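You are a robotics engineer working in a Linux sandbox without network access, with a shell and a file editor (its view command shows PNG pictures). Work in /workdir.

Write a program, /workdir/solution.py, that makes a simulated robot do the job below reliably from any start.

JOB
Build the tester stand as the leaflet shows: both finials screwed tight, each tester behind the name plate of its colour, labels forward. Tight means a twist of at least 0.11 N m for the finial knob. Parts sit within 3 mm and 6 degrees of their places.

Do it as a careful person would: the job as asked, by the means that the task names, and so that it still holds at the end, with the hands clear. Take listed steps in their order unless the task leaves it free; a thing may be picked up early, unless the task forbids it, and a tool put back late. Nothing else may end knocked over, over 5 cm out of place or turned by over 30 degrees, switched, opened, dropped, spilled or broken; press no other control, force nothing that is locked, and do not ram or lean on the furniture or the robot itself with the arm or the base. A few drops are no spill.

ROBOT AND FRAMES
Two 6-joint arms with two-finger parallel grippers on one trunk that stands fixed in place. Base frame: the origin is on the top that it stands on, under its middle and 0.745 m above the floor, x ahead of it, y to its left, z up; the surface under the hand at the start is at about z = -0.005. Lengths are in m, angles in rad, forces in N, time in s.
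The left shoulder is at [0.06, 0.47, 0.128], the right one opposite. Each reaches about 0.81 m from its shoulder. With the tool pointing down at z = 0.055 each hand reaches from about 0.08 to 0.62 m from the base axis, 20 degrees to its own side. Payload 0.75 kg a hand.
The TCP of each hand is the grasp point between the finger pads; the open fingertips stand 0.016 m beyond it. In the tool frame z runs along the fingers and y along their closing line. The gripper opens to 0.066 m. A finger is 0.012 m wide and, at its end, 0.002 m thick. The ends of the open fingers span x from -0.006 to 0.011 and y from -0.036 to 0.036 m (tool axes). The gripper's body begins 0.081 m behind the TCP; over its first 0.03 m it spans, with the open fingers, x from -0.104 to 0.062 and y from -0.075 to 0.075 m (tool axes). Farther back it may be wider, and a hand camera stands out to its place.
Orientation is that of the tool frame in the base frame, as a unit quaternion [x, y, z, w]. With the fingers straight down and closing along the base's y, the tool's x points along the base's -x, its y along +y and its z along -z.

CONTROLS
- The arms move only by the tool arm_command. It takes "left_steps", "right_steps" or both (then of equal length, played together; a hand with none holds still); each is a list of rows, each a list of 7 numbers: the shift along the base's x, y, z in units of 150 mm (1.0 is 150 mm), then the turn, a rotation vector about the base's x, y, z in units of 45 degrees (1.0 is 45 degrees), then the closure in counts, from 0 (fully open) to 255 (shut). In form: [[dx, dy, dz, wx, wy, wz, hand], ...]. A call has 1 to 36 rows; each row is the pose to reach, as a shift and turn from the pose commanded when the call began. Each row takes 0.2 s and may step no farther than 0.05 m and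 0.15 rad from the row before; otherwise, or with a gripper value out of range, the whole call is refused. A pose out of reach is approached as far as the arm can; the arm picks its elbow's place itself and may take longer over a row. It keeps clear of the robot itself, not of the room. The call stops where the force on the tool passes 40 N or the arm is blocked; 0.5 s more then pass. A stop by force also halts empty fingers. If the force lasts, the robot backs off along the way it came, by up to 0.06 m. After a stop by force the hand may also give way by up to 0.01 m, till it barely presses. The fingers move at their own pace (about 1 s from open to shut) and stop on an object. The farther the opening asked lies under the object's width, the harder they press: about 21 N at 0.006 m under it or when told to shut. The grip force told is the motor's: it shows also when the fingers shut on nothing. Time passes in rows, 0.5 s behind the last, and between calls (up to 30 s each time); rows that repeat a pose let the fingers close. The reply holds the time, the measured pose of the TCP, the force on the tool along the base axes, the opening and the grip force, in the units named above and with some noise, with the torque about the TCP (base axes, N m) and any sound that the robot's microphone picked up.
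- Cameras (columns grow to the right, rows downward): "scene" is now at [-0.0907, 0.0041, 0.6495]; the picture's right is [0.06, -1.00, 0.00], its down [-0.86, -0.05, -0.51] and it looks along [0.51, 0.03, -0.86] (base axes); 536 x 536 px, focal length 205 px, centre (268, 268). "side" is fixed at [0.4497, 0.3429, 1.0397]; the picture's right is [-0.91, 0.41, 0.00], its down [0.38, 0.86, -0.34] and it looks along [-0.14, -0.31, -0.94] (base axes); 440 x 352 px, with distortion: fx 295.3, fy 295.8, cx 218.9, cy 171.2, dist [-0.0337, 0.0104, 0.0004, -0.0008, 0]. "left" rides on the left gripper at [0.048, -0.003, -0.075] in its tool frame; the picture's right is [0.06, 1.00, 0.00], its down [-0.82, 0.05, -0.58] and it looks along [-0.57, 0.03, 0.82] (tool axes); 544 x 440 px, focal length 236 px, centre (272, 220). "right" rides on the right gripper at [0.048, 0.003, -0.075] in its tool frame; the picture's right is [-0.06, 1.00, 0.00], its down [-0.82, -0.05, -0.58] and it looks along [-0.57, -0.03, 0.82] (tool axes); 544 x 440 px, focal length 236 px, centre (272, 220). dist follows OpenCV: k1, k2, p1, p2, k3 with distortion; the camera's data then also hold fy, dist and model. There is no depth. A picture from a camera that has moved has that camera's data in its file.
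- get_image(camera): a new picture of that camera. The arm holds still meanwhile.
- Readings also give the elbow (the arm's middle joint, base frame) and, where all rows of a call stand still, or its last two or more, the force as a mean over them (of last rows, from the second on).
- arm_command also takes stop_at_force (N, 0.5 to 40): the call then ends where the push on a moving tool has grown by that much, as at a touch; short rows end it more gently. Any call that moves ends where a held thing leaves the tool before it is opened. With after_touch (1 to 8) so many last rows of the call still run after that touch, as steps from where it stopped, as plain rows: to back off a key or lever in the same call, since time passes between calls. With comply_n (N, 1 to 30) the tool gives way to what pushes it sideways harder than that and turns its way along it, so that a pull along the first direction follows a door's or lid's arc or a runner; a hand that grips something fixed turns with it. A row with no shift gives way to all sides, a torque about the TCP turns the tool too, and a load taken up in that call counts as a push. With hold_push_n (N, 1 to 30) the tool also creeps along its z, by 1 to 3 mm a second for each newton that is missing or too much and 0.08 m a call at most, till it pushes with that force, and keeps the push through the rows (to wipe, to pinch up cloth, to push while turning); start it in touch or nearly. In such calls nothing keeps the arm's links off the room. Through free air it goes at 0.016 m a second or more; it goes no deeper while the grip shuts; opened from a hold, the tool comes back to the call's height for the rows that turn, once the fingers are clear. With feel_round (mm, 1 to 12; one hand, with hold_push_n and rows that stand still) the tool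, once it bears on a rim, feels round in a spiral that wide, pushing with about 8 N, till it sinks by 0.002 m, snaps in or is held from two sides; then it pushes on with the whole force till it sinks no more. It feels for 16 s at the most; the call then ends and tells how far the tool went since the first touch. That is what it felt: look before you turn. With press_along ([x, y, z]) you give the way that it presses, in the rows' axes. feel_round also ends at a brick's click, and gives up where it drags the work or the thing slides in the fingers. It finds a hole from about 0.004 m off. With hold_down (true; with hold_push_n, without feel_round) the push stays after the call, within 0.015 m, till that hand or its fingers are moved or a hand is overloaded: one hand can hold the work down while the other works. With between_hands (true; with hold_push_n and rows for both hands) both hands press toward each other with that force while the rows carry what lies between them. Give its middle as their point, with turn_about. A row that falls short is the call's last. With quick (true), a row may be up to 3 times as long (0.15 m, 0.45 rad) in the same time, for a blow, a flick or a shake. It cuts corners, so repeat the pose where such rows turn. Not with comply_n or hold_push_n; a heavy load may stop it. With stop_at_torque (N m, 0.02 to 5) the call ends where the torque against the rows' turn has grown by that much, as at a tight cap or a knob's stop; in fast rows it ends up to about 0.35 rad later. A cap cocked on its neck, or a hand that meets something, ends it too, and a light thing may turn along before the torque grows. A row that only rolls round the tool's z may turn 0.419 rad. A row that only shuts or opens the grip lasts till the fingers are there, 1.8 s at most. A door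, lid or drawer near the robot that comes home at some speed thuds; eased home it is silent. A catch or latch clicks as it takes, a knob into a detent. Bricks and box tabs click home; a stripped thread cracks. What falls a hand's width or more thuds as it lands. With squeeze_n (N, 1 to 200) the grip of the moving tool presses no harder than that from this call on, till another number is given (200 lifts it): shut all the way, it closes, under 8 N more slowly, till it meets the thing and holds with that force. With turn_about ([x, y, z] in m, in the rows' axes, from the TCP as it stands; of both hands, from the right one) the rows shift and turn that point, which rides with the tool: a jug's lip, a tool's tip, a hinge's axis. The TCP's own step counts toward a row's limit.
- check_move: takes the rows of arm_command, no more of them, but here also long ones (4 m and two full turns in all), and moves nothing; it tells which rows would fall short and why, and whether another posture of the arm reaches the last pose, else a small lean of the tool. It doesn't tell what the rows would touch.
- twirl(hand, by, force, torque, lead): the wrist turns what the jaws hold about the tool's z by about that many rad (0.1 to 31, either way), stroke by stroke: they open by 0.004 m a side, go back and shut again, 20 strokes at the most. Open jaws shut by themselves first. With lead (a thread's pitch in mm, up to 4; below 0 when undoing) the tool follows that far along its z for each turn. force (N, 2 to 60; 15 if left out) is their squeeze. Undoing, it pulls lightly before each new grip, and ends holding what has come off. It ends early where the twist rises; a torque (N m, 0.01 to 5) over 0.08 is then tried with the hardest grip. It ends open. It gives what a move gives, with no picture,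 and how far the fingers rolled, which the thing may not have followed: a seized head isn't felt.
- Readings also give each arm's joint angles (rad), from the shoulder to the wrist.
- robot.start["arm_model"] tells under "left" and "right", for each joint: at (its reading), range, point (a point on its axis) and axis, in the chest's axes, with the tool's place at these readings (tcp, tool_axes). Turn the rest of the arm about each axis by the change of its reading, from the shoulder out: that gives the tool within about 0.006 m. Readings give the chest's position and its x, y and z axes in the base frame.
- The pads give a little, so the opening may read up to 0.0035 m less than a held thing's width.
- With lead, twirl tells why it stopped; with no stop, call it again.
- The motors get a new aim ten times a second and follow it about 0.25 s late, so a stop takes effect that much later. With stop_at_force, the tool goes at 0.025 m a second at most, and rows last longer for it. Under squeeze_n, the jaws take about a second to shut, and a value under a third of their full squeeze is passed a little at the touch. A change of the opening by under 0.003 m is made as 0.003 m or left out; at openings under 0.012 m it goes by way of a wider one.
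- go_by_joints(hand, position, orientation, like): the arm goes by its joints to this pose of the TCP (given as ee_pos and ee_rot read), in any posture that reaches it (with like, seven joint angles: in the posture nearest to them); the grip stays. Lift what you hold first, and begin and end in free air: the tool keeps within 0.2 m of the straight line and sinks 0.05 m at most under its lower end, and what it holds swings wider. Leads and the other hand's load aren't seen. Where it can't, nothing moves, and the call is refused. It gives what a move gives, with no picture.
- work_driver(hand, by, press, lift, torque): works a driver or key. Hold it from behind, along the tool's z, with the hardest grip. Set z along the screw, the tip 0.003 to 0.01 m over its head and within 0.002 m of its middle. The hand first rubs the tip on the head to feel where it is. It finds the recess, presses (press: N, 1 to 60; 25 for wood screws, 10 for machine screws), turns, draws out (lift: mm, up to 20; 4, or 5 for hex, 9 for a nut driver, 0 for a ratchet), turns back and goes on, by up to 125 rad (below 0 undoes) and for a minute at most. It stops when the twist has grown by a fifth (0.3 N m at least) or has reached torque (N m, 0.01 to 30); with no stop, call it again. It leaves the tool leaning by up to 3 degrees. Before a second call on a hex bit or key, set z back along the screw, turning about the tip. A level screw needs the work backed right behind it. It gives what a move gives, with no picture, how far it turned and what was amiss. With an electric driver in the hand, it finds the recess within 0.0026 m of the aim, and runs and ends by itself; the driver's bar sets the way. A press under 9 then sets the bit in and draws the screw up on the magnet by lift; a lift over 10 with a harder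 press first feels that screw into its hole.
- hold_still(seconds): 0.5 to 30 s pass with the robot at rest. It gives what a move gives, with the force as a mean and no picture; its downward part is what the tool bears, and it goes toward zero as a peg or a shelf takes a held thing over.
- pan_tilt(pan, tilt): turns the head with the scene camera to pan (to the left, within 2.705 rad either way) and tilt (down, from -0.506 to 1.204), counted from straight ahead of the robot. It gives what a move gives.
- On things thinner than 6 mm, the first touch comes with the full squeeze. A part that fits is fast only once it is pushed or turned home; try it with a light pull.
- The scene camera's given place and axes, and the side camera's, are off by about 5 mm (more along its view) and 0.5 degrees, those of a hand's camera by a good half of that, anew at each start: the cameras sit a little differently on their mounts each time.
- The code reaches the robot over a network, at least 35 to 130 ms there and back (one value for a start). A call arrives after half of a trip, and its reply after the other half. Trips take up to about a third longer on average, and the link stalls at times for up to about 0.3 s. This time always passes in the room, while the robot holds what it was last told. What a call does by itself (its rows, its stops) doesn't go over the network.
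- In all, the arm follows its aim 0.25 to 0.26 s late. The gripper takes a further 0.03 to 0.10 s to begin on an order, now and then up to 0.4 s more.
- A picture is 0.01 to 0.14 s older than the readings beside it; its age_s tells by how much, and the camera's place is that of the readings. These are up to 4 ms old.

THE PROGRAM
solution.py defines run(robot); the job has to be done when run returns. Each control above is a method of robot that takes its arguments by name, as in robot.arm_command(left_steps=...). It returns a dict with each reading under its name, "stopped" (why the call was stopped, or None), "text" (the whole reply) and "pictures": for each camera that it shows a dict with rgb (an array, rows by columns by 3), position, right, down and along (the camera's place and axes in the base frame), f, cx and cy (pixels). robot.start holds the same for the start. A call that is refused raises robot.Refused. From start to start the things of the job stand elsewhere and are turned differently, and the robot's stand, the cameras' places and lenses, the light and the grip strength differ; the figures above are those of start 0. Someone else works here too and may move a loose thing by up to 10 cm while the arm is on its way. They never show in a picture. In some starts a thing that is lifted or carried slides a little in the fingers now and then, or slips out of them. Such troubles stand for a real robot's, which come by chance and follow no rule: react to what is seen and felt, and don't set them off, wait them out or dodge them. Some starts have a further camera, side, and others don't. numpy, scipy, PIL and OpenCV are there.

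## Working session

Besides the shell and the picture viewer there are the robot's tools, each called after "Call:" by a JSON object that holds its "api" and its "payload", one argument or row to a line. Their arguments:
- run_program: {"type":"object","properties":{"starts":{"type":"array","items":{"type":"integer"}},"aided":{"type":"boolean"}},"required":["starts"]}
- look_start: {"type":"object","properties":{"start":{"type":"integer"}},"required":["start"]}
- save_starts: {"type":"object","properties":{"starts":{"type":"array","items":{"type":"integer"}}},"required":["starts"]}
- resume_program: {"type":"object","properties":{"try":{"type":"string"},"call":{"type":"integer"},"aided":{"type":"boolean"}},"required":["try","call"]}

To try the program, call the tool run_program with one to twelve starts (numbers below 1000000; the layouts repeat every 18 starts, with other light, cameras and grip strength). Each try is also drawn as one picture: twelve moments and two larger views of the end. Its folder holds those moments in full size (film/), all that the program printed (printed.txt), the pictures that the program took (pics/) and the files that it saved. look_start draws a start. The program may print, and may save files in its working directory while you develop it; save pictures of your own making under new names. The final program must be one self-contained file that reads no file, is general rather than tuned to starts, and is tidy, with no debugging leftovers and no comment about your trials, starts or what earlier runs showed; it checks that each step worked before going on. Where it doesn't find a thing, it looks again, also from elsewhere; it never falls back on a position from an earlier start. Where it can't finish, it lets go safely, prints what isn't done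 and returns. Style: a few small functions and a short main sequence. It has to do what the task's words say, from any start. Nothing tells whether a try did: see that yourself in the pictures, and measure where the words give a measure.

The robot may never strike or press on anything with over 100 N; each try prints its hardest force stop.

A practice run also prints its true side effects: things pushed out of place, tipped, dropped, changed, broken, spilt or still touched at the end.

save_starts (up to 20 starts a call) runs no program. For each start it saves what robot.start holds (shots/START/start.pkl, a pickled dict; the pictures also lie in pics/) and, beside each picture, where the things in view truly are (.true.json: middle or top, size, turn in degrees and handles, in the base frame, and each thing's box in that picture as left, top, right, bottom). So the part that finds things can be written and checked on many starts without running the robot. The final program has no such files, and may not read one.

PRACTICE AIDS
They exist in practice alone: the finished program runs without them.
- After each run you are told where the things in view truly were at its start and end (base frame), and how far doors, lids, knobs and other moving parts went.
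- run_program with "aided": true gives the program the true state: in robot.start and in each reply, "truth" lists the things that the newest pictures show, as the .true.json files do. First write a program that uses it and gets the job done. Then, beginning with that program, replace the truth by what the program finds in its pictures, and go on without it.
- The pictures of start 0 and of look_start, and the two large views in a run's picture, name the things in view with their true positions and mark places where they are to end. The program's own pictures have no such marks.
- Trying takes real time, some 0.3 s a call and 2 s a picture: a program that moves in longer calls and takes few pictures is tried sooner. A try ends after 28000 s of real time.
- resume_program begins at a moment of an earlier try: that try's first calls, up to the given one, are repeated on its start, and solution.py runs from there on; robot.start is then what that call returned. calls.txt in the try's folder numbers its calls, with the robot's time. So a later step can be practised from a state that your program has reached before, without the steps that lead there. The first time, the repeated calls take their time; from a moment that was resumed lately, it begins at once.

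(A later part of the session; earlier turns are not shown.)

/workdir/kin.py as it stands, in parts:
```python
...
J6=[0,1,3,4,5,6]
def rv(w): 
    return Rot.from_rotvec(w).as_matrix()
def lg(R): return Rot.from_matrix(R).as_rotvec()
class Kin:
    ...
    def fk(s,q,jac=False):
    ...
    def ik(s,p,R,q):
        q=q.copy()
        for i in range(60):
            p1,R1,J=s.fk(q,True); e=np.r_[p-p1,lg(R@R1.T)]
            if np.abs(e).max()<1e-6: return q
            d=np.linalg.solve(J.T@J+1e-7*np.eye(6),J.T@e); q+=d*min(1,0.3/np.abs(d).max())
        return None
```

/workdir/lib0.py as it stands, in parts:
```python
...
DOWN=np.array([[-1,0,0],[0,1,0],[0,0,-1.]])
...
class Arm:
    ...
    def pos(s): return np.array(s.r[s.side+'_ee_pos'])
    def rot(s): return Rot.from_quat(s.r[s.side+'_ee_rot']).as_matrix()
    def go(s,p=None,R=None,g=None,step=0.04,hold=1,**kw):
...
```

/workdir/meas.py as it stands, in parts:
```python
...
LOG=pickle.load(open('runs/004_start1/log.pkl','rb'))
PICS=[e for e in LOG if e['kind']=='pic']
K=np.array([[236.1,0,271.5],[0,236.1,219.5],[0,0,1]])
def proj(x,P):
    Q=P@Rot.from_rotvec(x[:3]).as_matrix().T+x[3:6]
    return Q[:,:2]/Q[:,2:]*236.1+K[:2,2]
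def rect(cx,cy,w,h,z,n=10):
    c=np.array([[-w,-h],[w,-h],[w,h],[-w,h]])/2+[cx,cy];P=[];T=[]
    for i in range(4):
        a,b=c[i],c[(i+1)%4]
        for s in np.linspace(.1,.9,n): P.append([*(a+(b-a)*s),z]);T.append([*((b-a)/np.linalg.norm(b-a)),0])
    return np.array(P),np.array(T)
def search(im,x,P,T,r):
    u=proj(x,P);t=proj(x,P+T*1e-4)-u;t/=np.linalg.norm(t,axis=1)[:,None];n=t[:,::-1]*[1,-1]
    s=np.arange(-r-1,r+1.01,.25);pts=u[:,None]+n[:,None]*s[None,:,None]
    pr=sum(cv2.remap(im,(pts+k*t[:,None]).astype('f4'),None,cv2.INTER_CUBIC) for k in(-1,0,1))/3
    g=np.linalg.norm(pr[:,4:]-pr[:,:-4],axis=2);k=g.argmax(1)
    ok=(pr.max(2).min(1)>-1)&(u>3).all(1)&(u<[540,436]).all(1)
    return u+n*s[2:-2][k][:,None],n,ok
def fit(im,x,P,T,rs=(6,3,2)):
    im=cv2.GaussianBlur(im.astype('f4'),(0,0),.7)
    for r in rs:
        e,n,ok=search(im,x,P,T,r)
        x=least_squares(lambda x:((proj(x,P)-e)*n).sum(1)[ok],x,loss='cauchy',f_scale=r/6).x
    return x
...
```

View /workdir/v/a.png

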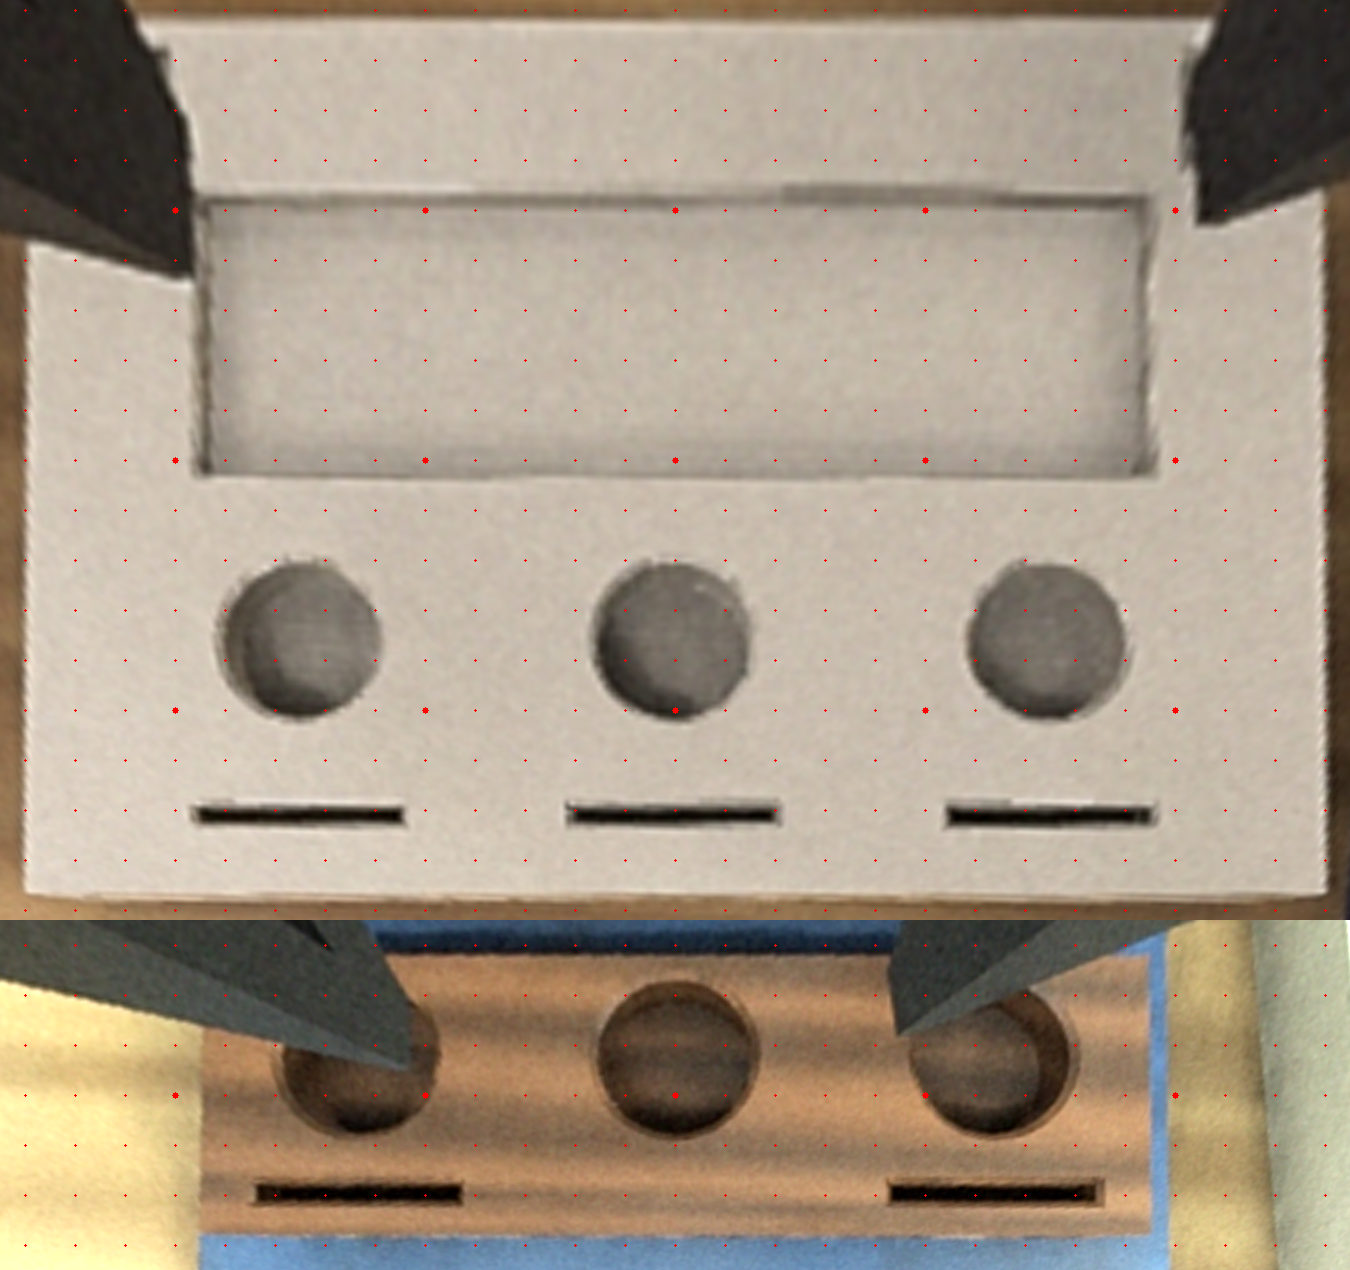

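```bash
cd /workdir; cat > meas2.py <<'E'
from meas import *
from kin import *
def circ(cx,cy,r,z,n=24):
    a=np.arange(n)*2*np.pi/n
    return np.c_[cx+r*np.cos(a),cy+r*np.sin(a),a*0+z],np.c_[-np.sin(a),np.cos(a),a*0]
def model(d):
    wx,wy,wr,sy,sw,sh,px,py,pw,ph,ch=d/1000
    parts=[rect(0,0,.26,.176,0,30)]
    for s in(-1,0,1): parts+=[circ(s*wx,wy,wr,-ch),rect(s*wx,sy,sw,sh,-ch,5)]
    for s in(-1,1): parts+=[rect(s*px,py,pw,ph,-ch,6)]
    return np.vstack([p[0] for p in parts]),np.vstack([p[1] for p in parts])
d=np.array([75,-36,15.5,-72,41,4,111,70,19,23,1.2])
def camT(c):
    T=np.eye(4);T[:3,:3]=Rot.from_matrix(np.c_[c['right'],c['down'],c['along']]).as_matrix();T[:3,3]=c['position'];return T
def X(T): return np.r_[lg(T[:3,:3]),T[:3,3]]
def TT(x):
    T=np.eye(4);T[:3,:3]=rv(x[:3]);T[:3,3]=x[3:6];return T
W=TT(np.array([0,0,np.radians(-88),.344,-.106,.023]))
def coarse(im,x,P,T):
    rng=np.random.default_rng(0);g=np.log(im.astype('f4').mean(2)+30)
    pol=np.where(np.arange(len(P))<120,1,-1)
    sig=np.array([.05,.05,.05,.006,.006,.006]);mu=np.zeros(6)
    Q=P@rv(x[:3]).T+x[3:];u=proj(x,P);t=proj(x,P+T*1e-4)-u;t/=np.linalg.norm(t,axis=1)[:,None];n=t[:,::-1]*[1,-1]*pol[:,None]
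    C=np.diag(sig**2)
    for b in(5,4,3,3,2,2,1.5,1):
        gb=cv2.GaussianBlur(g,(0,0),b);gy,gx=np.gradient(gb)
        S=rng.multivariate_normal(mu,C,3000);q=np.einsum('sij,nj->sni',Rot.from_rotvec(S[:,:3]).as_matrix(),Q)+S[:,None,3:]
        uv=np.rint(q[...,:2]/q[...,2:]*236.1+K[:2,2]).astype(int);ok=(uv>=0).all(2)&(uv<[544,440]).all(2);uv=np.clip(uv,0,[543,439])
        a,c=gx[uv[...,1],uv[...,0]],gy[uv[...,1],uv[...,0]];m=np.hypot(a,c)
        sc=(np.clip((a*n[:,0]+c*n[:,1])/(m+.03/b),0,1)**2*ok).sum(1)
        E=S[np.argsort(-sc)[:40]];mu=E.mean(0);C=np.cov(E.T)*1.5
    return X(TT(mu)@TT(x))
idx=[i for i,e in enumerate(PICS) if e['tag']=='plinth']+[2,3,5,6,10,31]
xs=[];P,T=model(d);tiles=[]
for i in idx:
    e=PICS[i];im=e['pic']['rgb'];x=X(np.linalg.inv(camT(e['pic']))@W)
    x=coarse(im,x,P,T);x=fit(im,x,P,T,(3,2,2));xs.append(x)
for it in range(3):
    P,T=model(d);obs=[search(cv2.GaussianBlur(PICS[i]['pic']['rgb'].astype('f4'),(0,0),.6),x,P,T,1.5) for i,x in zip(idx,xs)]
    for k,i in enumerate(idx):
        dark=cv2.dilate(cv2.morphologyEx((PICS[i]['pic']['rgb'].max(2)<75).astype('u1'),cv2.MORPH_OPEN,np.ones((13,13))),np.ones((9,9)))
        u=np.clip(obs[k][0].astype(int),0,[543,439]);obs[k][2][:]&=dark[u[:,1],u[:,0]]==0
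    def res(v):
        P,_=model(v[:11]);return np.concatenate([((proj(x,P)-e)*n).sum(1)[ok] for x,(e,n,ok) in zip(v[11:].reshape(-1,6),obs)])
    s=least_squares(res,np.r_[d,np.ravel(xs)],loss='cauchy',f_scale=.3,x_scale='jac',max_nfev=15);d=s.x[:11];xs=s.x[11:].reshape(-1,6);print(d,np.median(abs(s.fun)))
P,T=model(d);out=[]
for i,x in zip(idx,xs):
    e=PICS[i];im=e['pic']['rgb'][:,:,::-1].copy()
    for u in proj(x,P): 
        if abs(u).max()<2000: cv2.circle(im,tuple(np.rint(u).astype(int)),1,(0,0,255),-1)
    tiles.append(cv2.resize(im[::-1,::-1],None,fx=.5,fy=.5,interpolation=cv2.INTER_AREA))
    Tt=W@np.linalg.inv(TT(x));Tr=camT(e['pic']);s=e['side'];Rt=Rot.from_quat(e['r'][s+'_ee_rot']).as_matrix()
    w=lg(Tt[:3,:3]@Tr[:3,:3].T);tcp=(Tt@np.linalg.inv(Tr)@np.r_[e['r'][s+'_ee_pos'],1])[:3]-e['r'][s+'_ee_pos']
    print(i,s,np.array(e['r'][s+'_joint angles'])[J6].round(2),'rot',np.degrees(w).round(1),'tool',np.degrees(Rt.T@w).round(1),'tcp',(tcp*1000).round(1))
    out.append((i,s,e['r'],Tt,Tr))
pickle.dump(out,open('cal1.pkl','wb'))
cv2.imwrite('v/a.png',np.vstack([np.hstack(tiles[i:i+6]) for i in range(0,24,6)]))
E
time python3 meas2.py
```

```text
[ 74.9128 -36.993   15.6026 -72.0602  41.1481   3.4995 111.9224  69.8501  18.0365  22.14     1.2117] 0.14196557711121538
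[ 74.9361 -36.9998  15.6103 -72.0526  41.1628   3.4938 111.9436  69.8919  17.9997  22.1171   1.2368] 0.10038718580382634
[ 74.9331 -36.9991  15.6113 -72.0517  41.1499   3.49   111.941   69.8776  17.9946  22.1028   1.2343] 0.1902134532546686
13 right [ 1.    0.26  1.24 -0.01  1.65  0.99] rot [ 0.  -3.3  4.2] tool [-0.  -3.3 -4.1] tcp [-1.7  5.  -0.7]
14 right [0.86 0.45 1.25 0.12 1.55 0.84] rot [-0.1 -3.3  4.5] tool [ 0.8 -3.4 -4.4] tcp [-2.7  4.6 -2. ]
15 right [ 1.15  0.21  1.73 -0.36  1.11  1.3 ] rot [-0.5 -3.   5.9] tool [-1.5 -3.1 -5.6] tcp [-5.   9.4  2.4]
16 right [0.92 0.3  1.48 0.   1.36 0.13] rot [-0.6 -3.2  5. ] tool [ 2.7 -1.9 -5. ] tcp [-2.2  4.1 -0.3]
17 right [ 0.91  0.38  1.31 -0.04  1.54 -0.66] rot [-0.8 -3.   4.7] tool [ 3.4  0.9 -4.4] tcp [-0.6  3.9 -0. ]
18 right [ 0.62  0.06  1.92  0.44  0.97 -1.17] rot [-1.8 -4.1  4.7] tool [ 1.8  2.  -6. ] tcp [-2.4  0.1 -2.9]
19 right [ 0.84  0.37  1.32  0.02  1.48 -1.51] rot [-1.1 -3.5  4.7] tool [ 1.6  3.4 -4.7] tcp [ 0.4  3.8 -0.4]
20 right [ 0.85  0.43  1.24  0.01  1.52 -2.11] rot [-1.  -3.5  4.6] tool [-0.5  3.7 -4.5] tcp [ 1.   4.8 -0.6]
21 right [ 0.89  0.42  1.48  0.01  1.26 -0.69] rot [-0.8 -3.1  5.3] tool [ 3.1  0.9 -5.3] tcp [-1.4  3.6 -0.4]
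22 right [0.84 0.52 1.34 0.12 1.4  0.8 ] rot [-0.1 -3.3  5. ] tool [ 1.  -3.3 -4.9] tcp [-3.   3.9 -2.3]
23 right [0.84 0.39 1.37 0.16 1.4  1.58] rot [-0.3 -3.8  4.6] tool [-1.7 -3.  -4.9] tcp [-2.5  5.4 -1.8]
24 right [ 1.16  0.5   0.9  -0.18  1.82  1.9 ] rot [ 0.2 -3.1  4.2] tool [-3.  -2.1 -3.6] tcp [-3.1  7.8  0.4]
25 right [ 1.28 -0.31  2.17 -0.44  0.94  0.96] rot [-0.7 -3.7  5.5] tool [-0.6 -2.9 -6. ] tcp [-5.5  9.1  3.9]
38 left [ 1.12  0.78  0.58 -0.02  1.62  0.09] rot [1.3 0.4 3.1] tool [-0.8  1.4 -3. ] tcp [-1.6  7.2  0.3]
39 left [ 1.03  0.78  0.71  0.14  1.42 -0.54] rot [1.5 0.8 2.9] tool [ 0.   1.5 -3. ] tcp [ 1.5  8.9 -0.3]
40 left [ 1.23  0.51  1.37 -0.3   0.83  0.59] rot [0.6 0.8 2.8] tool [-1.2  1.  -2.5] tcp [-2.7  7.7 -2.8]
41 left [ 0.89  0.99  0.26  0.34  1.76 -1.06] rot [2.  0.8 2.8] tool [ 0.6  1.4 -3.2] tcp [ 2.9  9.4 -1.5]
42 left [ 1.04  0.1   1.82  0.16  0.63 -0.24] rot [0.9 1.6 2.3] tool [-0.4  1.4 -2.6] tcp [-2.   8.2 -3.5]
2 right [ 0.27 -0.16  1.82  0.25  1.12 -0.59] rot [-3.6 -3.2  4. ] tool [ 2.7  0.4 -5.7] tcp [-1.9  0.   0. ]
3 right [ 0.28  0.08  1.47  0.18  1.55 -1.19] rot [-2.7 -2.8  3.9] tool [ 2.3  2.5 -4.3] tcp [-0.4 -1.2 -1.8]
5 right [ 1.08 -0.4   2.34  0.01  1.2   0.03] rot [ 0.1 -3.2  5.4] tool [ 2.8 -1.7 -5.4] tcp [ 1.7  3.4 -0.8]
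6 right [ 1.07 -0.06  2.29  0.01  1.09  0.02] rot [ 0.4 -2.5  6. ] tool [ 3.  -1.5 -5.5] tcp [ 1.1  3.5 -1.8]
10 right [ 0.57 -0.29  2.16  0.01  1.28 -0.21] rot [-1.6 -2.8  5.1] tool [ 3.1 -0.8 -5.1] tcp [ 1.6 -0.3 -0.1]
31 left [0.71 0.3  1.27 0.1  1.71 0.72] rot [1.3 0.5 2.7] tool [-0.8  0.6 -2.9] tcp [-4.3  2.4  3.1]
real	0m40.003s
user	0m39.926s
sys	0m0.607s
```

View /workdir/v/a.png

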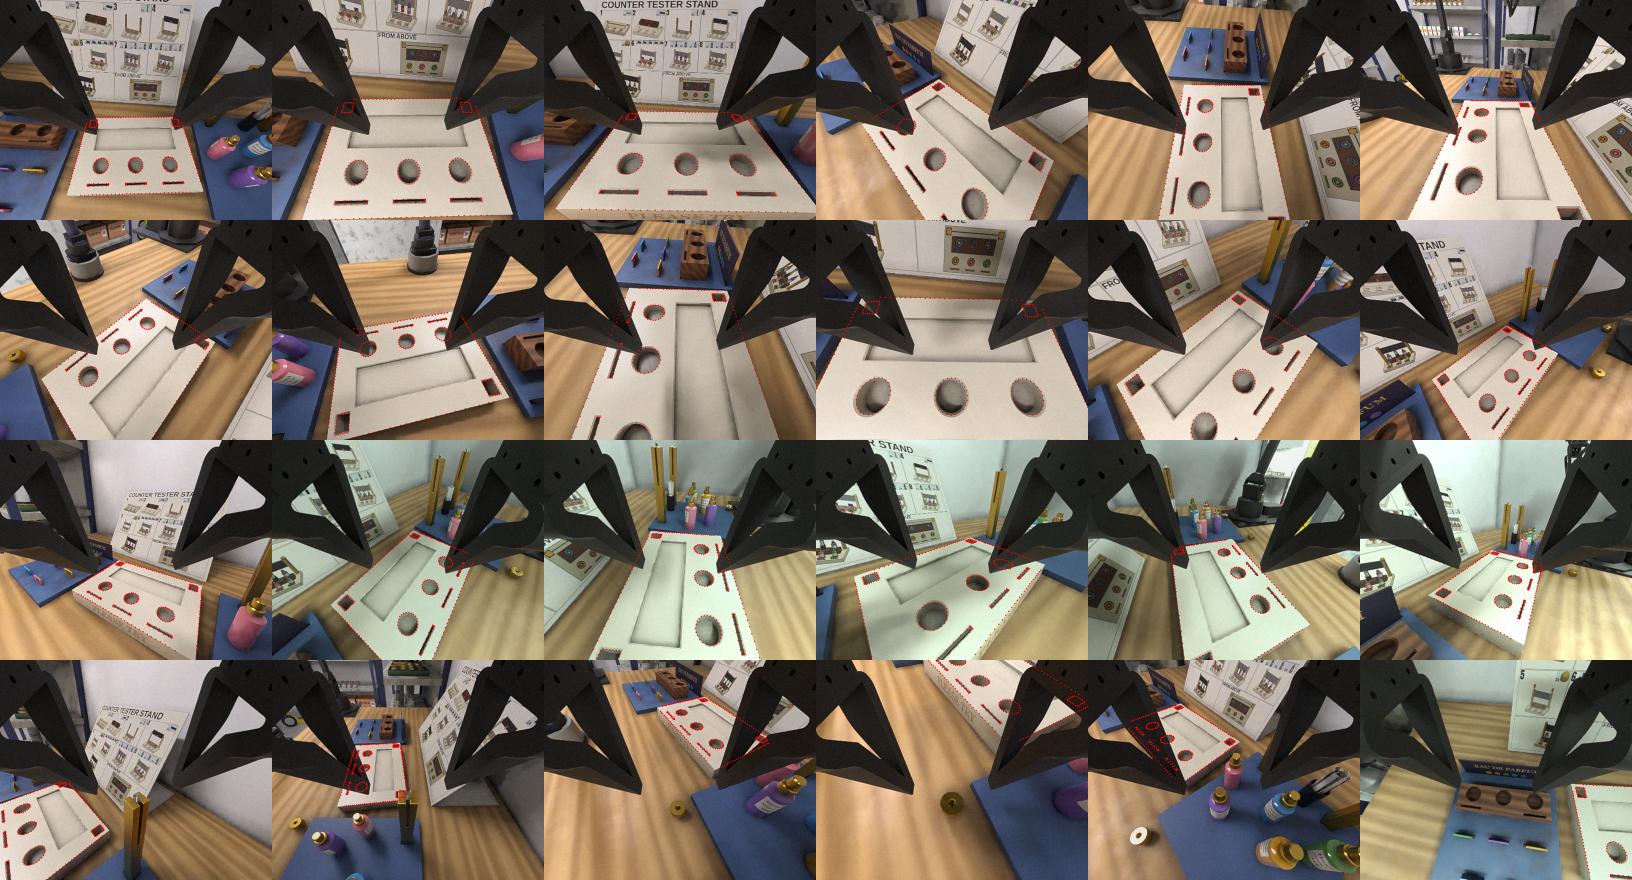

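```bash
cd /workdir; cat > meas3.py <<'E'
from meas import *
from kin import *
def TT(x):
    T=np.eye(4);T[:3,:3]=rv(x[:3]);T[:3,3]=x[3:6];return T
def M(p,R):
    T=np.eye(4);T[:3,:3]=R;T[:3,3]=p;return T
out=pickle.load(open('cal1.pkl','rb'));st=LOG[0]['r']
for side in('right','left'):
  k=Kin(st,side);D=[]
  for i,s,r,Tt,Tr in out:
    if s!=side: continue
    p=np.array(r[s+'_ee_pos']);R=Rot.from_quat(r[s+'_ee_rot']).as_matrix()
    q=k.ik(p,R,np.array(r[s+'_joint angles'])[J6]);C=np.linalg.inv(M(p,R))@Tr
    _,_,J=k.fk(q,True);tau=J.T@np.r_[r[s+'_contact_force'],r[s+'_ft_torque']]
    D.append((q,C,Tt,J,tau))
  for mode in('off','sag','sag+lash','sag+tr'):
    def res(v,pr=True):
        E=[]
        for q,C,Tt,J,tau in D:
            dq=v[:6].copy()
            if 'sag' in mode: dq+=v[12:18]*(-J[2])
            if 'lash' in mode: dq+=v[18:24]*np.tanh(tau/[1,1,.6,.3,.3,.1])
            T=M(*k.fk(q+dq));T[:3,3]+=v[18:21]*('tr' in mode);Tm=Tt@np.linalg.inv(C@TT(v[6:12]))
            E.append(np.r_[(Tm[:3,3]-T[:3,3])*1000,np.degrees(lg(Tm[:3,:3]@T[:3,:3].T))])
        E=np.array(E)
        return np.r_[(E/[.5,.5,.5,.15,.15,.15]).ravel(),v/np.r_[[.04]*6,[.005]*3,[.003]*3,[.03]*6,[.01]*6]] if pr else E
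    v=least_squares(res,np.zeros(24),loss='soft_l1').x
    print(side,mode,'off',np.degrees(v[:6]).round(2),'cam',np.degrees(v[6:9]).round(2),(v[9:12]*1000).round(1),'sag',v[12:18].round(3),v[18:].round(4));print('   rms',res(v,0).std(0).round(2))
    if side=='right' and mode=='sag':print(res(v,0).round(1))
k=Kin(st,'left')
mv=[e for e in LOG if e['kind']=='move'][-97:];q0=None
for n,e in enumerate(mv):
    r=e['r'];q=np.array(r['left_joint angles'])[J6];qc=k.ik(e['p'],e['R'],q)
    _,_,J=k.fk(q,True);tau=J.T@np.r_[r['left_contact_force'],r['left_ft_torque']]
    if n<61 and n%2==0 or n>60 and n%3==0:print(n,((r['left_ee_pos']-e['p'])*1000).round(1),((q-qc)*1000).round(0),tau.round(2))
E
time python3 meas3.py
```

```text
right off off [ 1.82 -0.38  0.72 -3.14 -1.98 -2.43] cam [0.15 0.13 0.04] [ 0.4 -1.  -1.3] sag [0. 0. 0. 0. 0. 0.] [0. 0. 0. 0. 0. 0.]
   rms [0.61 1.39 0.84 0.14 0.11 0.09]
right sag off [ 1.82 -0.92  1.3  -3.13 -1.92 -2.43] cam [0.17 0.14 0.05] [ 0.4 -1.2 -0.9] sag [-0.     0.02  -0.035  0.037  0.021  0.   ] [0. 0. 0. 0. 0. 0.]
   rms [0.63 1.41 0.39 0.17 0.1  0.06]
[[ 0.2 -0.5 -0.5  0.2  0.1  0.1]
 [-0.2 -0.5 -0.   0.2 -0.1  0. ]
 [-0.3  0.5 -0.3 -0.1 -0.2 -0. ]
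 [ 0.   0.  -0.1 -0.  -0.   0. ]
 [ 0.3  0.2  0.  -0.   0.  -0. ]
 [ 0.2 -0.   0.6  0.1 -0.1 -0. ]
 [-0.1  0.2 -0.  -0.1 -0.1  0. ]
 [-0.1  0.1 -0.1 -0.1  0.   0. ]
 [ 0.5 -0.  -0.1 -0.   0.  -0. ]
 [-0.  -1.  -0.3  0.3 -0.1  0. ]
 [-0.6 -0.4  0.   0.2 -0.1  0. ]
 [-0.1 -0.4 -0.4  0.1  0.  -0. ]
 [-1.2  2.  -0.1 -0.5 -0.3 -0.1]
 [-1.6 -1.4  1.  -0.2 -0.2  0. ]
 [-1.7 -1.7  0.2  0.1  0.  -0. ]
 [-1.1  3.3  0.1 -0.1 -0.  -0. ]
 [-0.   3.8 -0.6 -0.1 -0.1 -0.2]
 [-0.6  0.7  0.6 -0.1  0.1 -0.1]]
right sag+lash off [ 1.82 -0.88  1.23 -3.13 -1.93 -2.43] cam [0.16 0.13 0.04] [ 0.4 -1.1 -1. ] sag [-0.     0.018 -0.031  0.027  0.023  0.   ] [ 0.0007 -0.0002  0.0005 -0.0019 -0.0003  0.0005]
   rms [0.62 1.39 0.4  0.17 0.09 0.06]
right sag+tr off [ 1.18 -0.15  0.15 -3.16 -1.62 -3.06] cam [0.19 0.19 0.08] [-0.2 -0.6 -1.3] sag [-0.     0.004 -0.012  0.005  0.001  0.   ] [-0.0056  0.0015 -0.0018  0.      0.      0.    ]
   rms [0.34 0.35 0.37 0.07 0.08 0.06]
left off off [-0.13  0.29 -0.03 -0.51  0.82  2.79] cam [0.26 0.12 0.05] [-0.3 -1.2 -5.9] sag [0. 0. 0. 0. 0. 0.] [0. 0. 0. 0. 0. 0.]
   rms [0.43 0.39 0.41 0.19 0.08 0.05]
left sag off [-0.14  0.14 -0.25 -0.51  0.8   2.79] cam [0.29 0.12 0.04] [-0.4 -1.4 -5.6] sag [ 0.     0.003  0.012 -0.004  0.008  0.   ] [0. 0. 0. 0. 0. 0.]
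   rms [0.46 0.37 0.38 0.16 0.08 0.06]
left sag+lash off [-0.15  0.06 -0.08 -0.52  0.95  2.77] cam [0.16 0.1  0.03] [-0.3 -1.4 -5.2] sag [-0.     0.005  0.001 -0.011  0.007  0.   ] [ 0.001   0.0007 -0.0009 -0.0062 -0.0003  0.0016]
   rms [0.47 0.31 0.3  0.14 0.09 0.07]
left sag+tr off [-0.41  0.11 -0.14 -0.52  0.85  2.54] cam [ 0.22  0.04 -0.  ] [-0.3 -0.6 -6.4] sag [0.    0.003 0.009 0.003 0.009 0.   ] [-0.002  -0.0018 -0.001   0.      0.      0.    ]
   rms [0.5  0.29 0.35 0.14 0.04 0.07]
0 [-6.3  1.5 -3.5] [ 23.   2.   7. -29.  14.  50.] [-0.19  0.93  2.73 -0.15  1.52 -0.09]
2 [-8.5  1.3 -4. ] [ 27.  -2.  15. -29.   9.  68.] [0.22 0.94 2.57 0.18 1.43 0.05]
4 [-7.5  1.5 -3.1] [ 25.  -2.  14. -29.  12.  68.] [0.04 0.59 2.16 0.14 1.3  0.1 ]
6 [-6.9  0.2 -4.5] [ 26.   3.   9. -29.  11.  69.] [-0.09  0.84  2.46  0.06  1.43  0.09]
8 [-5.6  1.2 -3.1] [ 21.   1.   8. -29.  13.  64.] [0.11 0.64 2.35 0.17 1.45 0.11]
10 [-7.3  0.6 -4.3] [ 25.   1.  13. -29.   8.  68.] [0.1  0.68 2.49 0.09 1.54 0.04]
12 [-1.3  0.5 -4.5] [ 14.  13.  -4. -29.  13.  57.] [ 0.29 -0.61 -1.57  0.07 -0.89 -0.06]
14 [ -1.2   1.4 -10.6] [ 14.  22.   2. -29.   9.  57.] [-0.16 -0.07 -2.35 -0.13 -1.72 -0.06]
16 [ -2.3   0.8 -10.2] [ 17.  23.  -0. -29.  12.  59.] [ 0.09 -0.34 -2.55 -0.01 -1.74 -0.08]
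18 [-1.  -0.2 -9.3] [ 14.  26.  -8. -29.  14.  59.] [ 0.06 -0.23 -2.35 -0.04 -1.68 -0.06]
20 [-0.4  0.4 -9.6] [ 14.  27.  -7. -29.  14.  57.] [-0.17 -0.14 -2.53 -0.13 -1.82 -0.08]
22 [-3.3 -1.1 -9.2] [ 21.  24.  -6. -29.  13.  64.] [ 0.02  0.06 -2.26  0.01 -1.65  0.04]
24 [-5.2 -2.4 -8.6] [ 27.  24.  -6. -29.  14.  70.] [-0.16 -0.02 -2.52 -0.04 -1.79  0.07]
26 [-5.2 -2.9 -9. ] [ 28.  25.  -6. -29.  13.  73.] [ 0.37 -0.39 -2.49  0.21 -1.57  0.1 ]
28 [-5.8 -2.5 -7.7] [ 29.  22.  -3. -29.  14.  74.] [ 0.27 -0.34 -2.4   0.15 -1.54  0.12]
30 [-5.4 -2.7 -8.3] [ 28.  22.  -3. -29.  12.  73.] [ 0.12 -0.52 -2.53  0.08 -1.52  0.09]
32 [-4.8  2.4 -6. ] [ 20.   6.  11. -29.  10.  65.] [0.13 0.92 1.88 0.14 0.83 0.  ]
34 [-3.3  3.8 -3.5] [ 14.   1.  11. -29.  12.  59.] [-0.29  0.87  2.39 -0.13  1.23 -0.11]
36 [-3.   4.2 -3.2] [ 15.   0.  11. -29.  11.  59.] [-0.32  0.74  2.21 -0.16  1.2  -0.08]
38 [-2.3  4.2 -2.8] [ 12.   0.  10. -29.  13.  57.] [-0.2   0.63  2.24 -0.06  1.31 -0.06]
40 [-2.5  4.6 -3.6] [ 12.  -1.  12. -29.  10.  57.] [-0.28  0.6   2.33 -0.15  1.38 -0.11]
42 [-2.8  4.2 -4.8] [ 14.   2.  12. -29.  11.  57.] [-0.15  0.34  1.74 -0.06  1.08 -0.06]
44 [-3.9  3.5 -6.6] [ 17.   5.  14. -29.  10.  58.] [-0.61  0.51  1.88 -0.29  1.12 -0.08]
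46 [-3.5  2.8 -6.2] [ 17.   8.  11. -29.  12.  58.] [ 0.04  1.12  1.98 -0.01  0.88 -0.05]
48 [-4.   3.6 -8.7] [ 16.  10.  15. -29.   9.  58.] [0.3  0.66 1.14 0.16 0.48 0.  ]
50 [-3.7  3.3 -9.9] [ 16.  11.  18. -29.   8.  58.] [-0.18  1.06  1.41 -0.05  0.47  0.01]
52 [-2.2  0.8 -3.9] [ 17.  10.  -0. -29.  13.  58.] [-0.21 -0.71 -1.45 -0.13 -0.68 -0.04]
54 [-2.3  0.3 -1.8] [ 17.   8.  -5. -29.  16.  58.] [-0.04 -1.05 -1.71 -0.08 -0.72 -0.09]
56 [-2.3  0.  -0.6] [ 17.   5.  -6. -29.  15.  58.] [ 0.02 -0.97 -1.25  0.01 -0.42 -0.03]
58 [-2.2 -0.2  1.1] [ 17.   3.  -9. -29.  16.  58.] [ 0.09 -1.09 -0.88  0.02 -0.05 -0.06]
60 [-2.4  0.1  0.6] [ 17.   0.  -5. -29.  12.  58.] [-0.09 -1.03 -1.06 -0.07 -0.22 -0.06]
63 [-2.4  4.1 -4.2] [ 10.   4.   8. -22.  14.  52.] [-0.03  0.6   2.44  0.03  1.52 -0.09]
66 [-3.9  4.9 -3.5] [ 13.  -5.  20. -27.   6.  57.] [-0.22  0.44  2.17 -0.    1.37 -0.1 ]
69 [-3.5  0.2 -5.8] [ 21.  13.   1. -31.  11.  66.] [ 0.12 -0.28 -1.94  0.   -1.27  0.04]
72 [-5.3 -2.1 -8.9] [ 28.  28. -14. -34.  24.  74.] [ 0.13  0.16 -1.8   0.06 -1.41  0.09]
75 [-7.5  1.5 -8.5] [ 27.  14.   8. -31.  16.  68.] [0.31 1.65 1.93 0.11 0.54 0.1 ]
78 [-6.5  2.4 -5.2] [ 24.   2.  13. -31.  10.  65.] [0.1  0.95 2.15 0.02 1.08 0.1 ]
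81 [-2.3  1.1 -5. ] [ 13.  14.  -4. -23.  16.  51.] [-0.07 -0.28 -1.28 -0.   -0.77 -0.06]
84 [-1.2  0.3 -8.4] [ 16.  25.  -9. -31.  19.  58.] [-0.26 -0.63 -2.47 -0.14 -1.46 -0.07]
87 [-2.6  2.4 -9.4] [ 16.  23.  -2. -31.  21.  51.] [-0.41  0.63 -0.51 -0.19 -0.64 -0.06]
90 [-2.6  2.4 -9.4] [ 16.  23.  -2. -31.  21.  56.] [-0.3   1.03  0.7  -0.15  0.01 -0.08]
93 [-2.   1.6 -9.4] [ 16.  23.  -2. -31.  17.  74.] [-0.31  0.8  -0.13 -0.08 -0.59  0.09]
96 [-1.9  0.3 -9.4] [ 16.  23.  -2. -27.  10.  69.] [-0.17  0.04 -1.84 -0.12 -1.45  0.07]
real	0m6.185s
user	0m5.776s
sys	0m0.122s
```

```bash
cd /workdir
cat lib0.py kin.py > solution.py; cat >> solution.py <<'E'
def run(robot):
  out=[]
  try:
    L=Arm(robot,'left');k=Kin(robot.start,'left')
    L.go([0.27,0.05,0.15],DOWN)
    meas=lambda: k.ik(L.pos(),L.rot(),np.array(L.r['left_joint angles'])[J6])
    qc=k.ik(L.p,L.R,meas())
    def play(tag,qs,**kw):
        rows=[]
        for q in qs:
            p,R=k.fk(q);rows.append([float(v) for v in(*((p-L.p)/.15),*(lg(R@L.R.T)/(np.pi/4)),0)])
        L.r=robot.arm_command(left_steps=rows,**kw);L.p,L.R=p,R
        out.append((tag,q.copy(),meas(),L.pos()-p,L.r))
    for i in range(2): play('hold',[qc]*10)
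    for sg,n in((1,25),(-1,40)):
        for i in range(n):
            qc=qc+sg*0.001;play('step',[qc])
    rng=np.random.default_rng(0)
    A=np.array([.02,.025,.025,.02,.02,.02])
    for mode in('d1','d2','d3','slow'):
      for i in range(6):
        q1=qc+rng.normal(0,.02,6)
        if mode=='d1': qs=[q1+A*(-1)**j*(1-j/16) for j in range(17)]
        if mode=='d2': qs=[q1+A*(-1)**j*(1-j/35) for j in range(36)]
        if mode=='d3': qs=[q1+.7*A*(-1)**(j//2)*(1-j/35) for j in range(36)]
        if mode=='slow': qs=[qc+(q1-qc)*j/30 for j in range(1,31)]
        play(mode,qs);qc=q1
  finally: pickle.dump(out,open('log.pkl','wb'))
E
```

```text
(no output)
```

Call:
{"api": "run_program", "payload": {
  "starts": [1],
  "aided": true
}}

```text
start 1: the program crashed; ended at 71 s after 71 calls; force stops 0; side effects: none; picture: runs/005_start1/film.png
truly, at the start (base frame, m): display plinth middle [0.344, -0.106, 0.007], turned -88.0 degrees; riser middle [0.372, 0.178, 0.023], turned -92.0 degrees; display post middle [0.427, -0.319, 0.094], turned -95.0 degrees; display post middle [0.414, -0.468, 0.094], turned -95.0 degrees; header card middle [0.444, 0.175, 0.031], turned -92.0 degrees; name plate middle [0.295, 0.108, 0.009], turned -92.0 degrees; tester middle [0.294, -0.414, 0.049], turned 174.0 degrees; name plate middle [0.231, 0.143, 0.009], turned -92.0 degrees; tester middle [0.34, -0.297, 0.049], turned 92.0 degrees; name plate middle [0.3, 0.252, 0.009], turned -92.0 degrees; tester middle [0.339, -0.461, 0.049], turned -85.0 degrees; name plate middle [0.234, 0.223, 0.009], turned -92.0 degrees; tester middle [0.346, -0.386, 0.049], turned -125.0 degrees; name plate middle [0.297, 0.18, 0.009], turned -92.0 degrees; tester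 middle [0.283, -0.323, 0.049], turned -38.0 degrees; blotter cup middle [0.416, -0.414, 0.052], turned 144.0 degrees
truly, at the end (base frame, m): display plinth middle [0.344, -0.106, 0.007], turned -88.0 degrees; riser middle [0.372, 0.178, 0.023], turned -92.0 degrees; display post middle [0.427, -0.319, 0.094], turned -95.0 degrees; display post middle [0.414, -0.468, 0.094], turned -95.0 degrees; header card middle [0.444, 0.175, 0.031], turned -92.0 degrees; name plate middle [0.295, 0.108, 0.009], turned -92.0 degrees; tester middle [0.294, -0.414, 0.049], turned 174.0 degrees; name plate middle [0.231, 0.143, 0.009], turned -92.0 degrees; tester middle [0.34, -0.297, 0.049], turned 92.0 degrees; name plate middle [0.3, 0.252, 0.009], turned -92.0 degrees; tester middle [0.339, -0.461, 0.049], turned -85.0 degrees; name plate middle [0.234, 0.223, 0.009], turned -92.0 degrees; tester middle [0.346, -0.386, 0.049], turned -125.0 degrees; name plate middle [0.297, 0.18, 0.009], turned -92.0 degrees; tester middle [0.283, -0.323, 0.049], turned -38.0 degrees; blotter cup middle [0.416, -0.414, 0.052], turned 144.0 degrees
Traceback (most recent call last):
  File "solution.py", line 90, in run
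    play(mode,qs);qc=q1
    ~~~~^^^^^^^^^
  File "solution.py", line 75, in play
    L.r=robot.arm_command(left_steps=rows,**kw);L.p,L.R=p,R
        ~~~~~~~~~~~~~~~~~^^^^^^^^^^^^^^^^^^^^^^
Refused: row 2 steps farther than a row can; nothing moved
```

```bash
cd /workdir; python3 -c "
import pickle,numpy as np
np.set_printoptions(precision=1,suppress=True,linewidth=150)
o=pickle.load(open('runs/005_start1/log.pkl','rb'))
for n,(t,qc,q,e,r) in enumerate(o):
    if t=='step': print(int(round((qc-o[0][1])[0]*1000)),' '.join('%.1f'%v for v in (q-o[0][1])*1000))
    else: print(t,(q-qc)*1000,e*1000,r['left_contact_force'])
"
```

```text
hold [  8.8 -15.9  31.8 -13.4  -2.4   4.3] [-4.5  5.9 -2. ] [-3.1, 7.5, -1.9]
hold [  8.8 -15.9  31.8 -13.4  -2.4   4.3] [-4.5  5.9 -2. ] [-3.4, 7.1, -2.5]
1 9.8 -12.0 28.4 -14.3 -1.1 7.4
2 9.7 -10.4 27.9 -14.3 -2.2 7.3
3 9.1 -1.4 20.4 -14.1 9.8 14.7
4 9.1 2.3 17.6 -13.1 11.6 16.5
5 10.5 1.5 18.8 -14.0 8.5 18.1
6 9.6 4.8 20.1 -11.3 7.5 16.9
7 10.6 5.1 19.5 -11.2 7.7 17.9
8 10.2 4.6 20.0 -8.6 6.8 17.2
9 11.1 6.0 18.7 -10.4 5.8 18.3
10 11.7 7.2 20.4 -7.5 11.0 18.6
11 14.0 7.0 21.4 -7.4 10.2 20.9
12 13.6 9.1 19.1 -6.5 13.0 20.4
13 16.7 9.0 19.1 -7.3 15.0 21.5
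14 16.8 10.5 17.5 -2.6 23.9 23.1
15 17.4 10.1 18.2 -3.4 21.0 25.8
16 16.7 11.1 16.9 -2.7 19.5 23.0
17 16.8 9.9 19.5 1.8 18.0 22.6
18 18.0 14.5 20.5 1.3 23.1 25.9
19 18.7 14.4 20.7 1.3 23.0 26.5
20 20.2 14.9 20.6 -0.4 21.8 28.2
21 21.5 15.9 22.1 5.1 21.8 28.9
22 25.6 21.5 24.1 5.9 32.1 32.9
23 27.4 20.5 26.1 3.2 27.5 35.0
24 28.3 20.8 26.8 3.3 26.6 36.0
25 27.4 23.0 25.5 7.8 30.0 34.6
24 27.9 25.9 28.6 7.3 34.8 35.1
23 27.4 26.5 26.3 7.8 25.7 34.5
22 27.2 26.7 26.1 7.8 25.8 34.3
21 27.7 26.7 26.0 5.2 26.8 35.1
20 27.7 26.7 26.0 5.2 26.8 35.1
19 28.1 27.2 25.3 4.4 28.8 35.6
18 26.9 26.4 27.6 3.2 20.2 34.5
17 27.2 26.9 26.9 2.4 22.2 35.0
16 27.2 26.0 27.7 2.4 22.4 35.0
15 27.3 27.6 23.3 -1.3 23.4 33.5
14 27.8 26.4 22.4 -2.3 22.9 34.1
13 27.4 26.9 18.3 -1.7 15.6 33.7
12 27.2 27.1 18.1 -1.7 15.7 33.5
11 26.1 26.1 17.8 -2.7 18.8 32.4
10 23.5 26.6 17.0 -2.1 12.8 29.7
9 23.3 26.0 17.9 -3.1 9.8 29.7
8 22.8 26.6 16.1 -5.7 16.5 29.5
7 20.4 26.7 11.9 -5.8 20.5 27.1
6 20.5 24.8 13.2 -11.6 9.6 23.9
5 20.0 25.6 12.0 -10.6 12.7 23.3
4 18.2 26.6 9.5 -11.6 16.0 21.6
3 17.4 24.8 9.0 -12.7 6.7 22.9
2 15.2 24.5 9.4 -12.8 6.5 20.7
1 13.6 23.7 10.0 -12.8 6.7 19.2
0 12.8 25.5 6.0 -16.5 11.7 16.7
-1 12.9 24.5 4.4 -17.4 11.6 16.9
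-2 10.9 18.0 5.8 -18.5 5.0 15.1
-3 10.9 18.0 5.8 -18.5 5.0 15.1
-4 8.2 17.9 3.3 -17.7 5.9 12.2
-5 8.5 19.3 -1.9 -22.2 9.7 12.9
-6 8.1 16.6 -1.9 -22.4 -1.1 12.6
-7 6.7 14.9 0.8 -22.4 -2.1 11.3
-8 5.8 16.1 -1.0 -23.3 0.3 10.5
-9 4.7 12.1 -0.9 -23.4 -4.9 7.4
-10 2.2 10.3 -0.7 -23.4 -7.8 4.8
-11 1.8 11.7 -7.3 -22.5 0.1 4.2
-12 1.6 11.1 -6.2 -26.1 -2.1 4.4
-13 -0.2 9.3 -7.4 -26.1 -3.7 0.6
-14 -0.6 9.3 -10.0 -30.6 -5.6 0.7
-15 -3.4 9.8 -13.5 -30.6 -2.7 -2.2
d1 [  5.5  10.   19.  -15.   -4.   10.2] [ -1.2   3.1 -10.4] [1.0, -1.2, -1.1]
d1 [  8.5  10.2  -9.  -16.4   7.8   9.2] [-0.4 -1.1 -2.1] [2.0, -4.0, 2.0]
```

```bash
cd /workdir; cat lib0.py kin.py > solution.py; cat >> solution.py <<'E'
def run(robot):
  out=[]
  try:
    L=Arm(robot,'left');k=Kin(robot.start,'left')
    L.go([0.27,0.05,0.15],DOWN)
    def rec(tag):
        h=robot.hold_still(seconds=1.0)
        out.append((tag,L.pos()-L.p,lg(L.rot()@L.R.T),np.array(h['left_ee_pos'])-L.pos(),h['left_contact_force'],L.r['time']))
    def play(tag,ds,**kw):
        rows=[[float(v) for v in(*(np.array(d)/150),0,0,0,0)] for d in ds]
        L.r=robot.arm_command(left_steps=rows,**kw);L.p=L.p+np.array(ds[-1])/1000;rec(tag)
    rec('0')
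    for i in range(8): play('tiny',[[0.01*(-1)**i,0,0]])
    for i in range(8): play('0.3+hold',[[0.3*(-1)**i,0,0]]*5)
    for i in range(8): play('1',[[1*(-1)**i,0,0]])
    for i in range(8): play('1 in 10',[[.1*j*(-1)**i,0,0] for j in range(1,11)])
    for i in range(6): play('updown',[[0,0,z] for z in(10,20,30,25,20,15,10,5,0)])
    for i in range(6): play('updown slow',[[0,0,z] for z in(10,20,30,25,20,15,10,8,6,4,3,2,1.5,1,.5,.2,.1,0,0)])
    for i in range(6): play('updown saf',[[0,0,z] for z in(10,20,30,25,20,15,10,5,0)],stop_at_force=30)
    for i in range(4): play('updown comply',[[0,0,z] for z in(10,20,30,25,20,15,10,5,0)],comply_n=10)
    for i in range(4):
        for z in(0.03,0):
            L.r=robot.go_by_joints(hand='left',position=[float(v) for v in L.p+[0,0,z]],orientation=[0,1,0,0])
        rec('joints')
  finally: pickle.dump(out,open('log.pkl','wb'))
E
```

```text
(no output)
```

Call:
{"api": "run_program", "payload": {
  "starts": [1],
  "aided": true
}}

```text
start 1: the program ran to its end; ended at 223 s after 122 calls; force stops 0; side effects: none; picture: runs/006_start1/film.png
truly, at the start (base frame, m): display plinth middle [0.344, -0.106, 0.007], turned -88.0 degrees; riser middle [0.372, 0.178, 0.023], turned -92.0 degrees; display post middle [0.427, -0.319, 0.094], turned -95.0 degrees; display post middle [0.414, -0.468, 0.094], turned -95.0 degrees; header card middle [0.444, 0.175, 0.031], turned -92.0 degrees; name plate middle [0.295, 0.108, 0.009], turned -92.0 degrees; tester middle [0.294, -0.414, 0.049], turned 174.0 degrees; name plate middle [0.231, 0.143, 0.009], turned -92.0 degrees; tester middle [0.34, -0.297, 0.049], turned 92.0 degrees; name plate middle [0.3, 0.252, 0.009], turned -92.0 degrees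; tester middle [0.339, -0.461, 0.049], turned -85.0 degrees; name plate middle [0.234, 0.223, 0.009], turned -92.0 degrees; tester middle [0.346, -0.386, 0.049], turned -125.0 degrees; name plate middle [0.297, 0.18, 0.009], turned -92.0 degrees; tester middle [0.283, -0.323, 0.049], turned -38.0 degrees; blotter cup middle [0.416, -0.414, 0.052], turned 144.0 degrees
truly, at the end (base frame, m): display plinth middle [0.344, -0.106, 0.007], turned -88.0 degrees; riser middle [0.372, 0.178, 0.023], turned -92.0 degrees; display post middle [0.427, -0.319, 0.094], turned -95.0 degrees; display post middle [0.414, -0.468, 0.094], turned -95.0 degrees; header card middle [0.444, 0.175, 0.031], turned -92.0 degrees; name plate middle [0.295, 0.108, 0.009], turned -92.0 degrees; tester middle [0.294, -0.414, 0.049], turned 174.0 degrees; name plate middle [0.231, 0.143, 0.009], turned -92.0 degrees; tester middle [0.34, -0.297, 0.049], turned 92.0 degrees; name plate middle [0.3, 0.252, 0.009], turned -92.0 degrees; tester middle [0.339, -0.461, 0.049], turned -85.0 degrees; name plate middle [0.234, 0.223, 0.009], turned -92.0 degrees; tester middle [0.346, -0.386, 0.049], turned -125.0 degrees; name plate middle [0.297, 0.18, 0.009], turned -92.0 degrees; tester middle [0.283, -0.323, 0.049], turned -38.0 degrees; blotter cup middle [0.416, -0.414, 0.052], turned 144.0 degrees
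```

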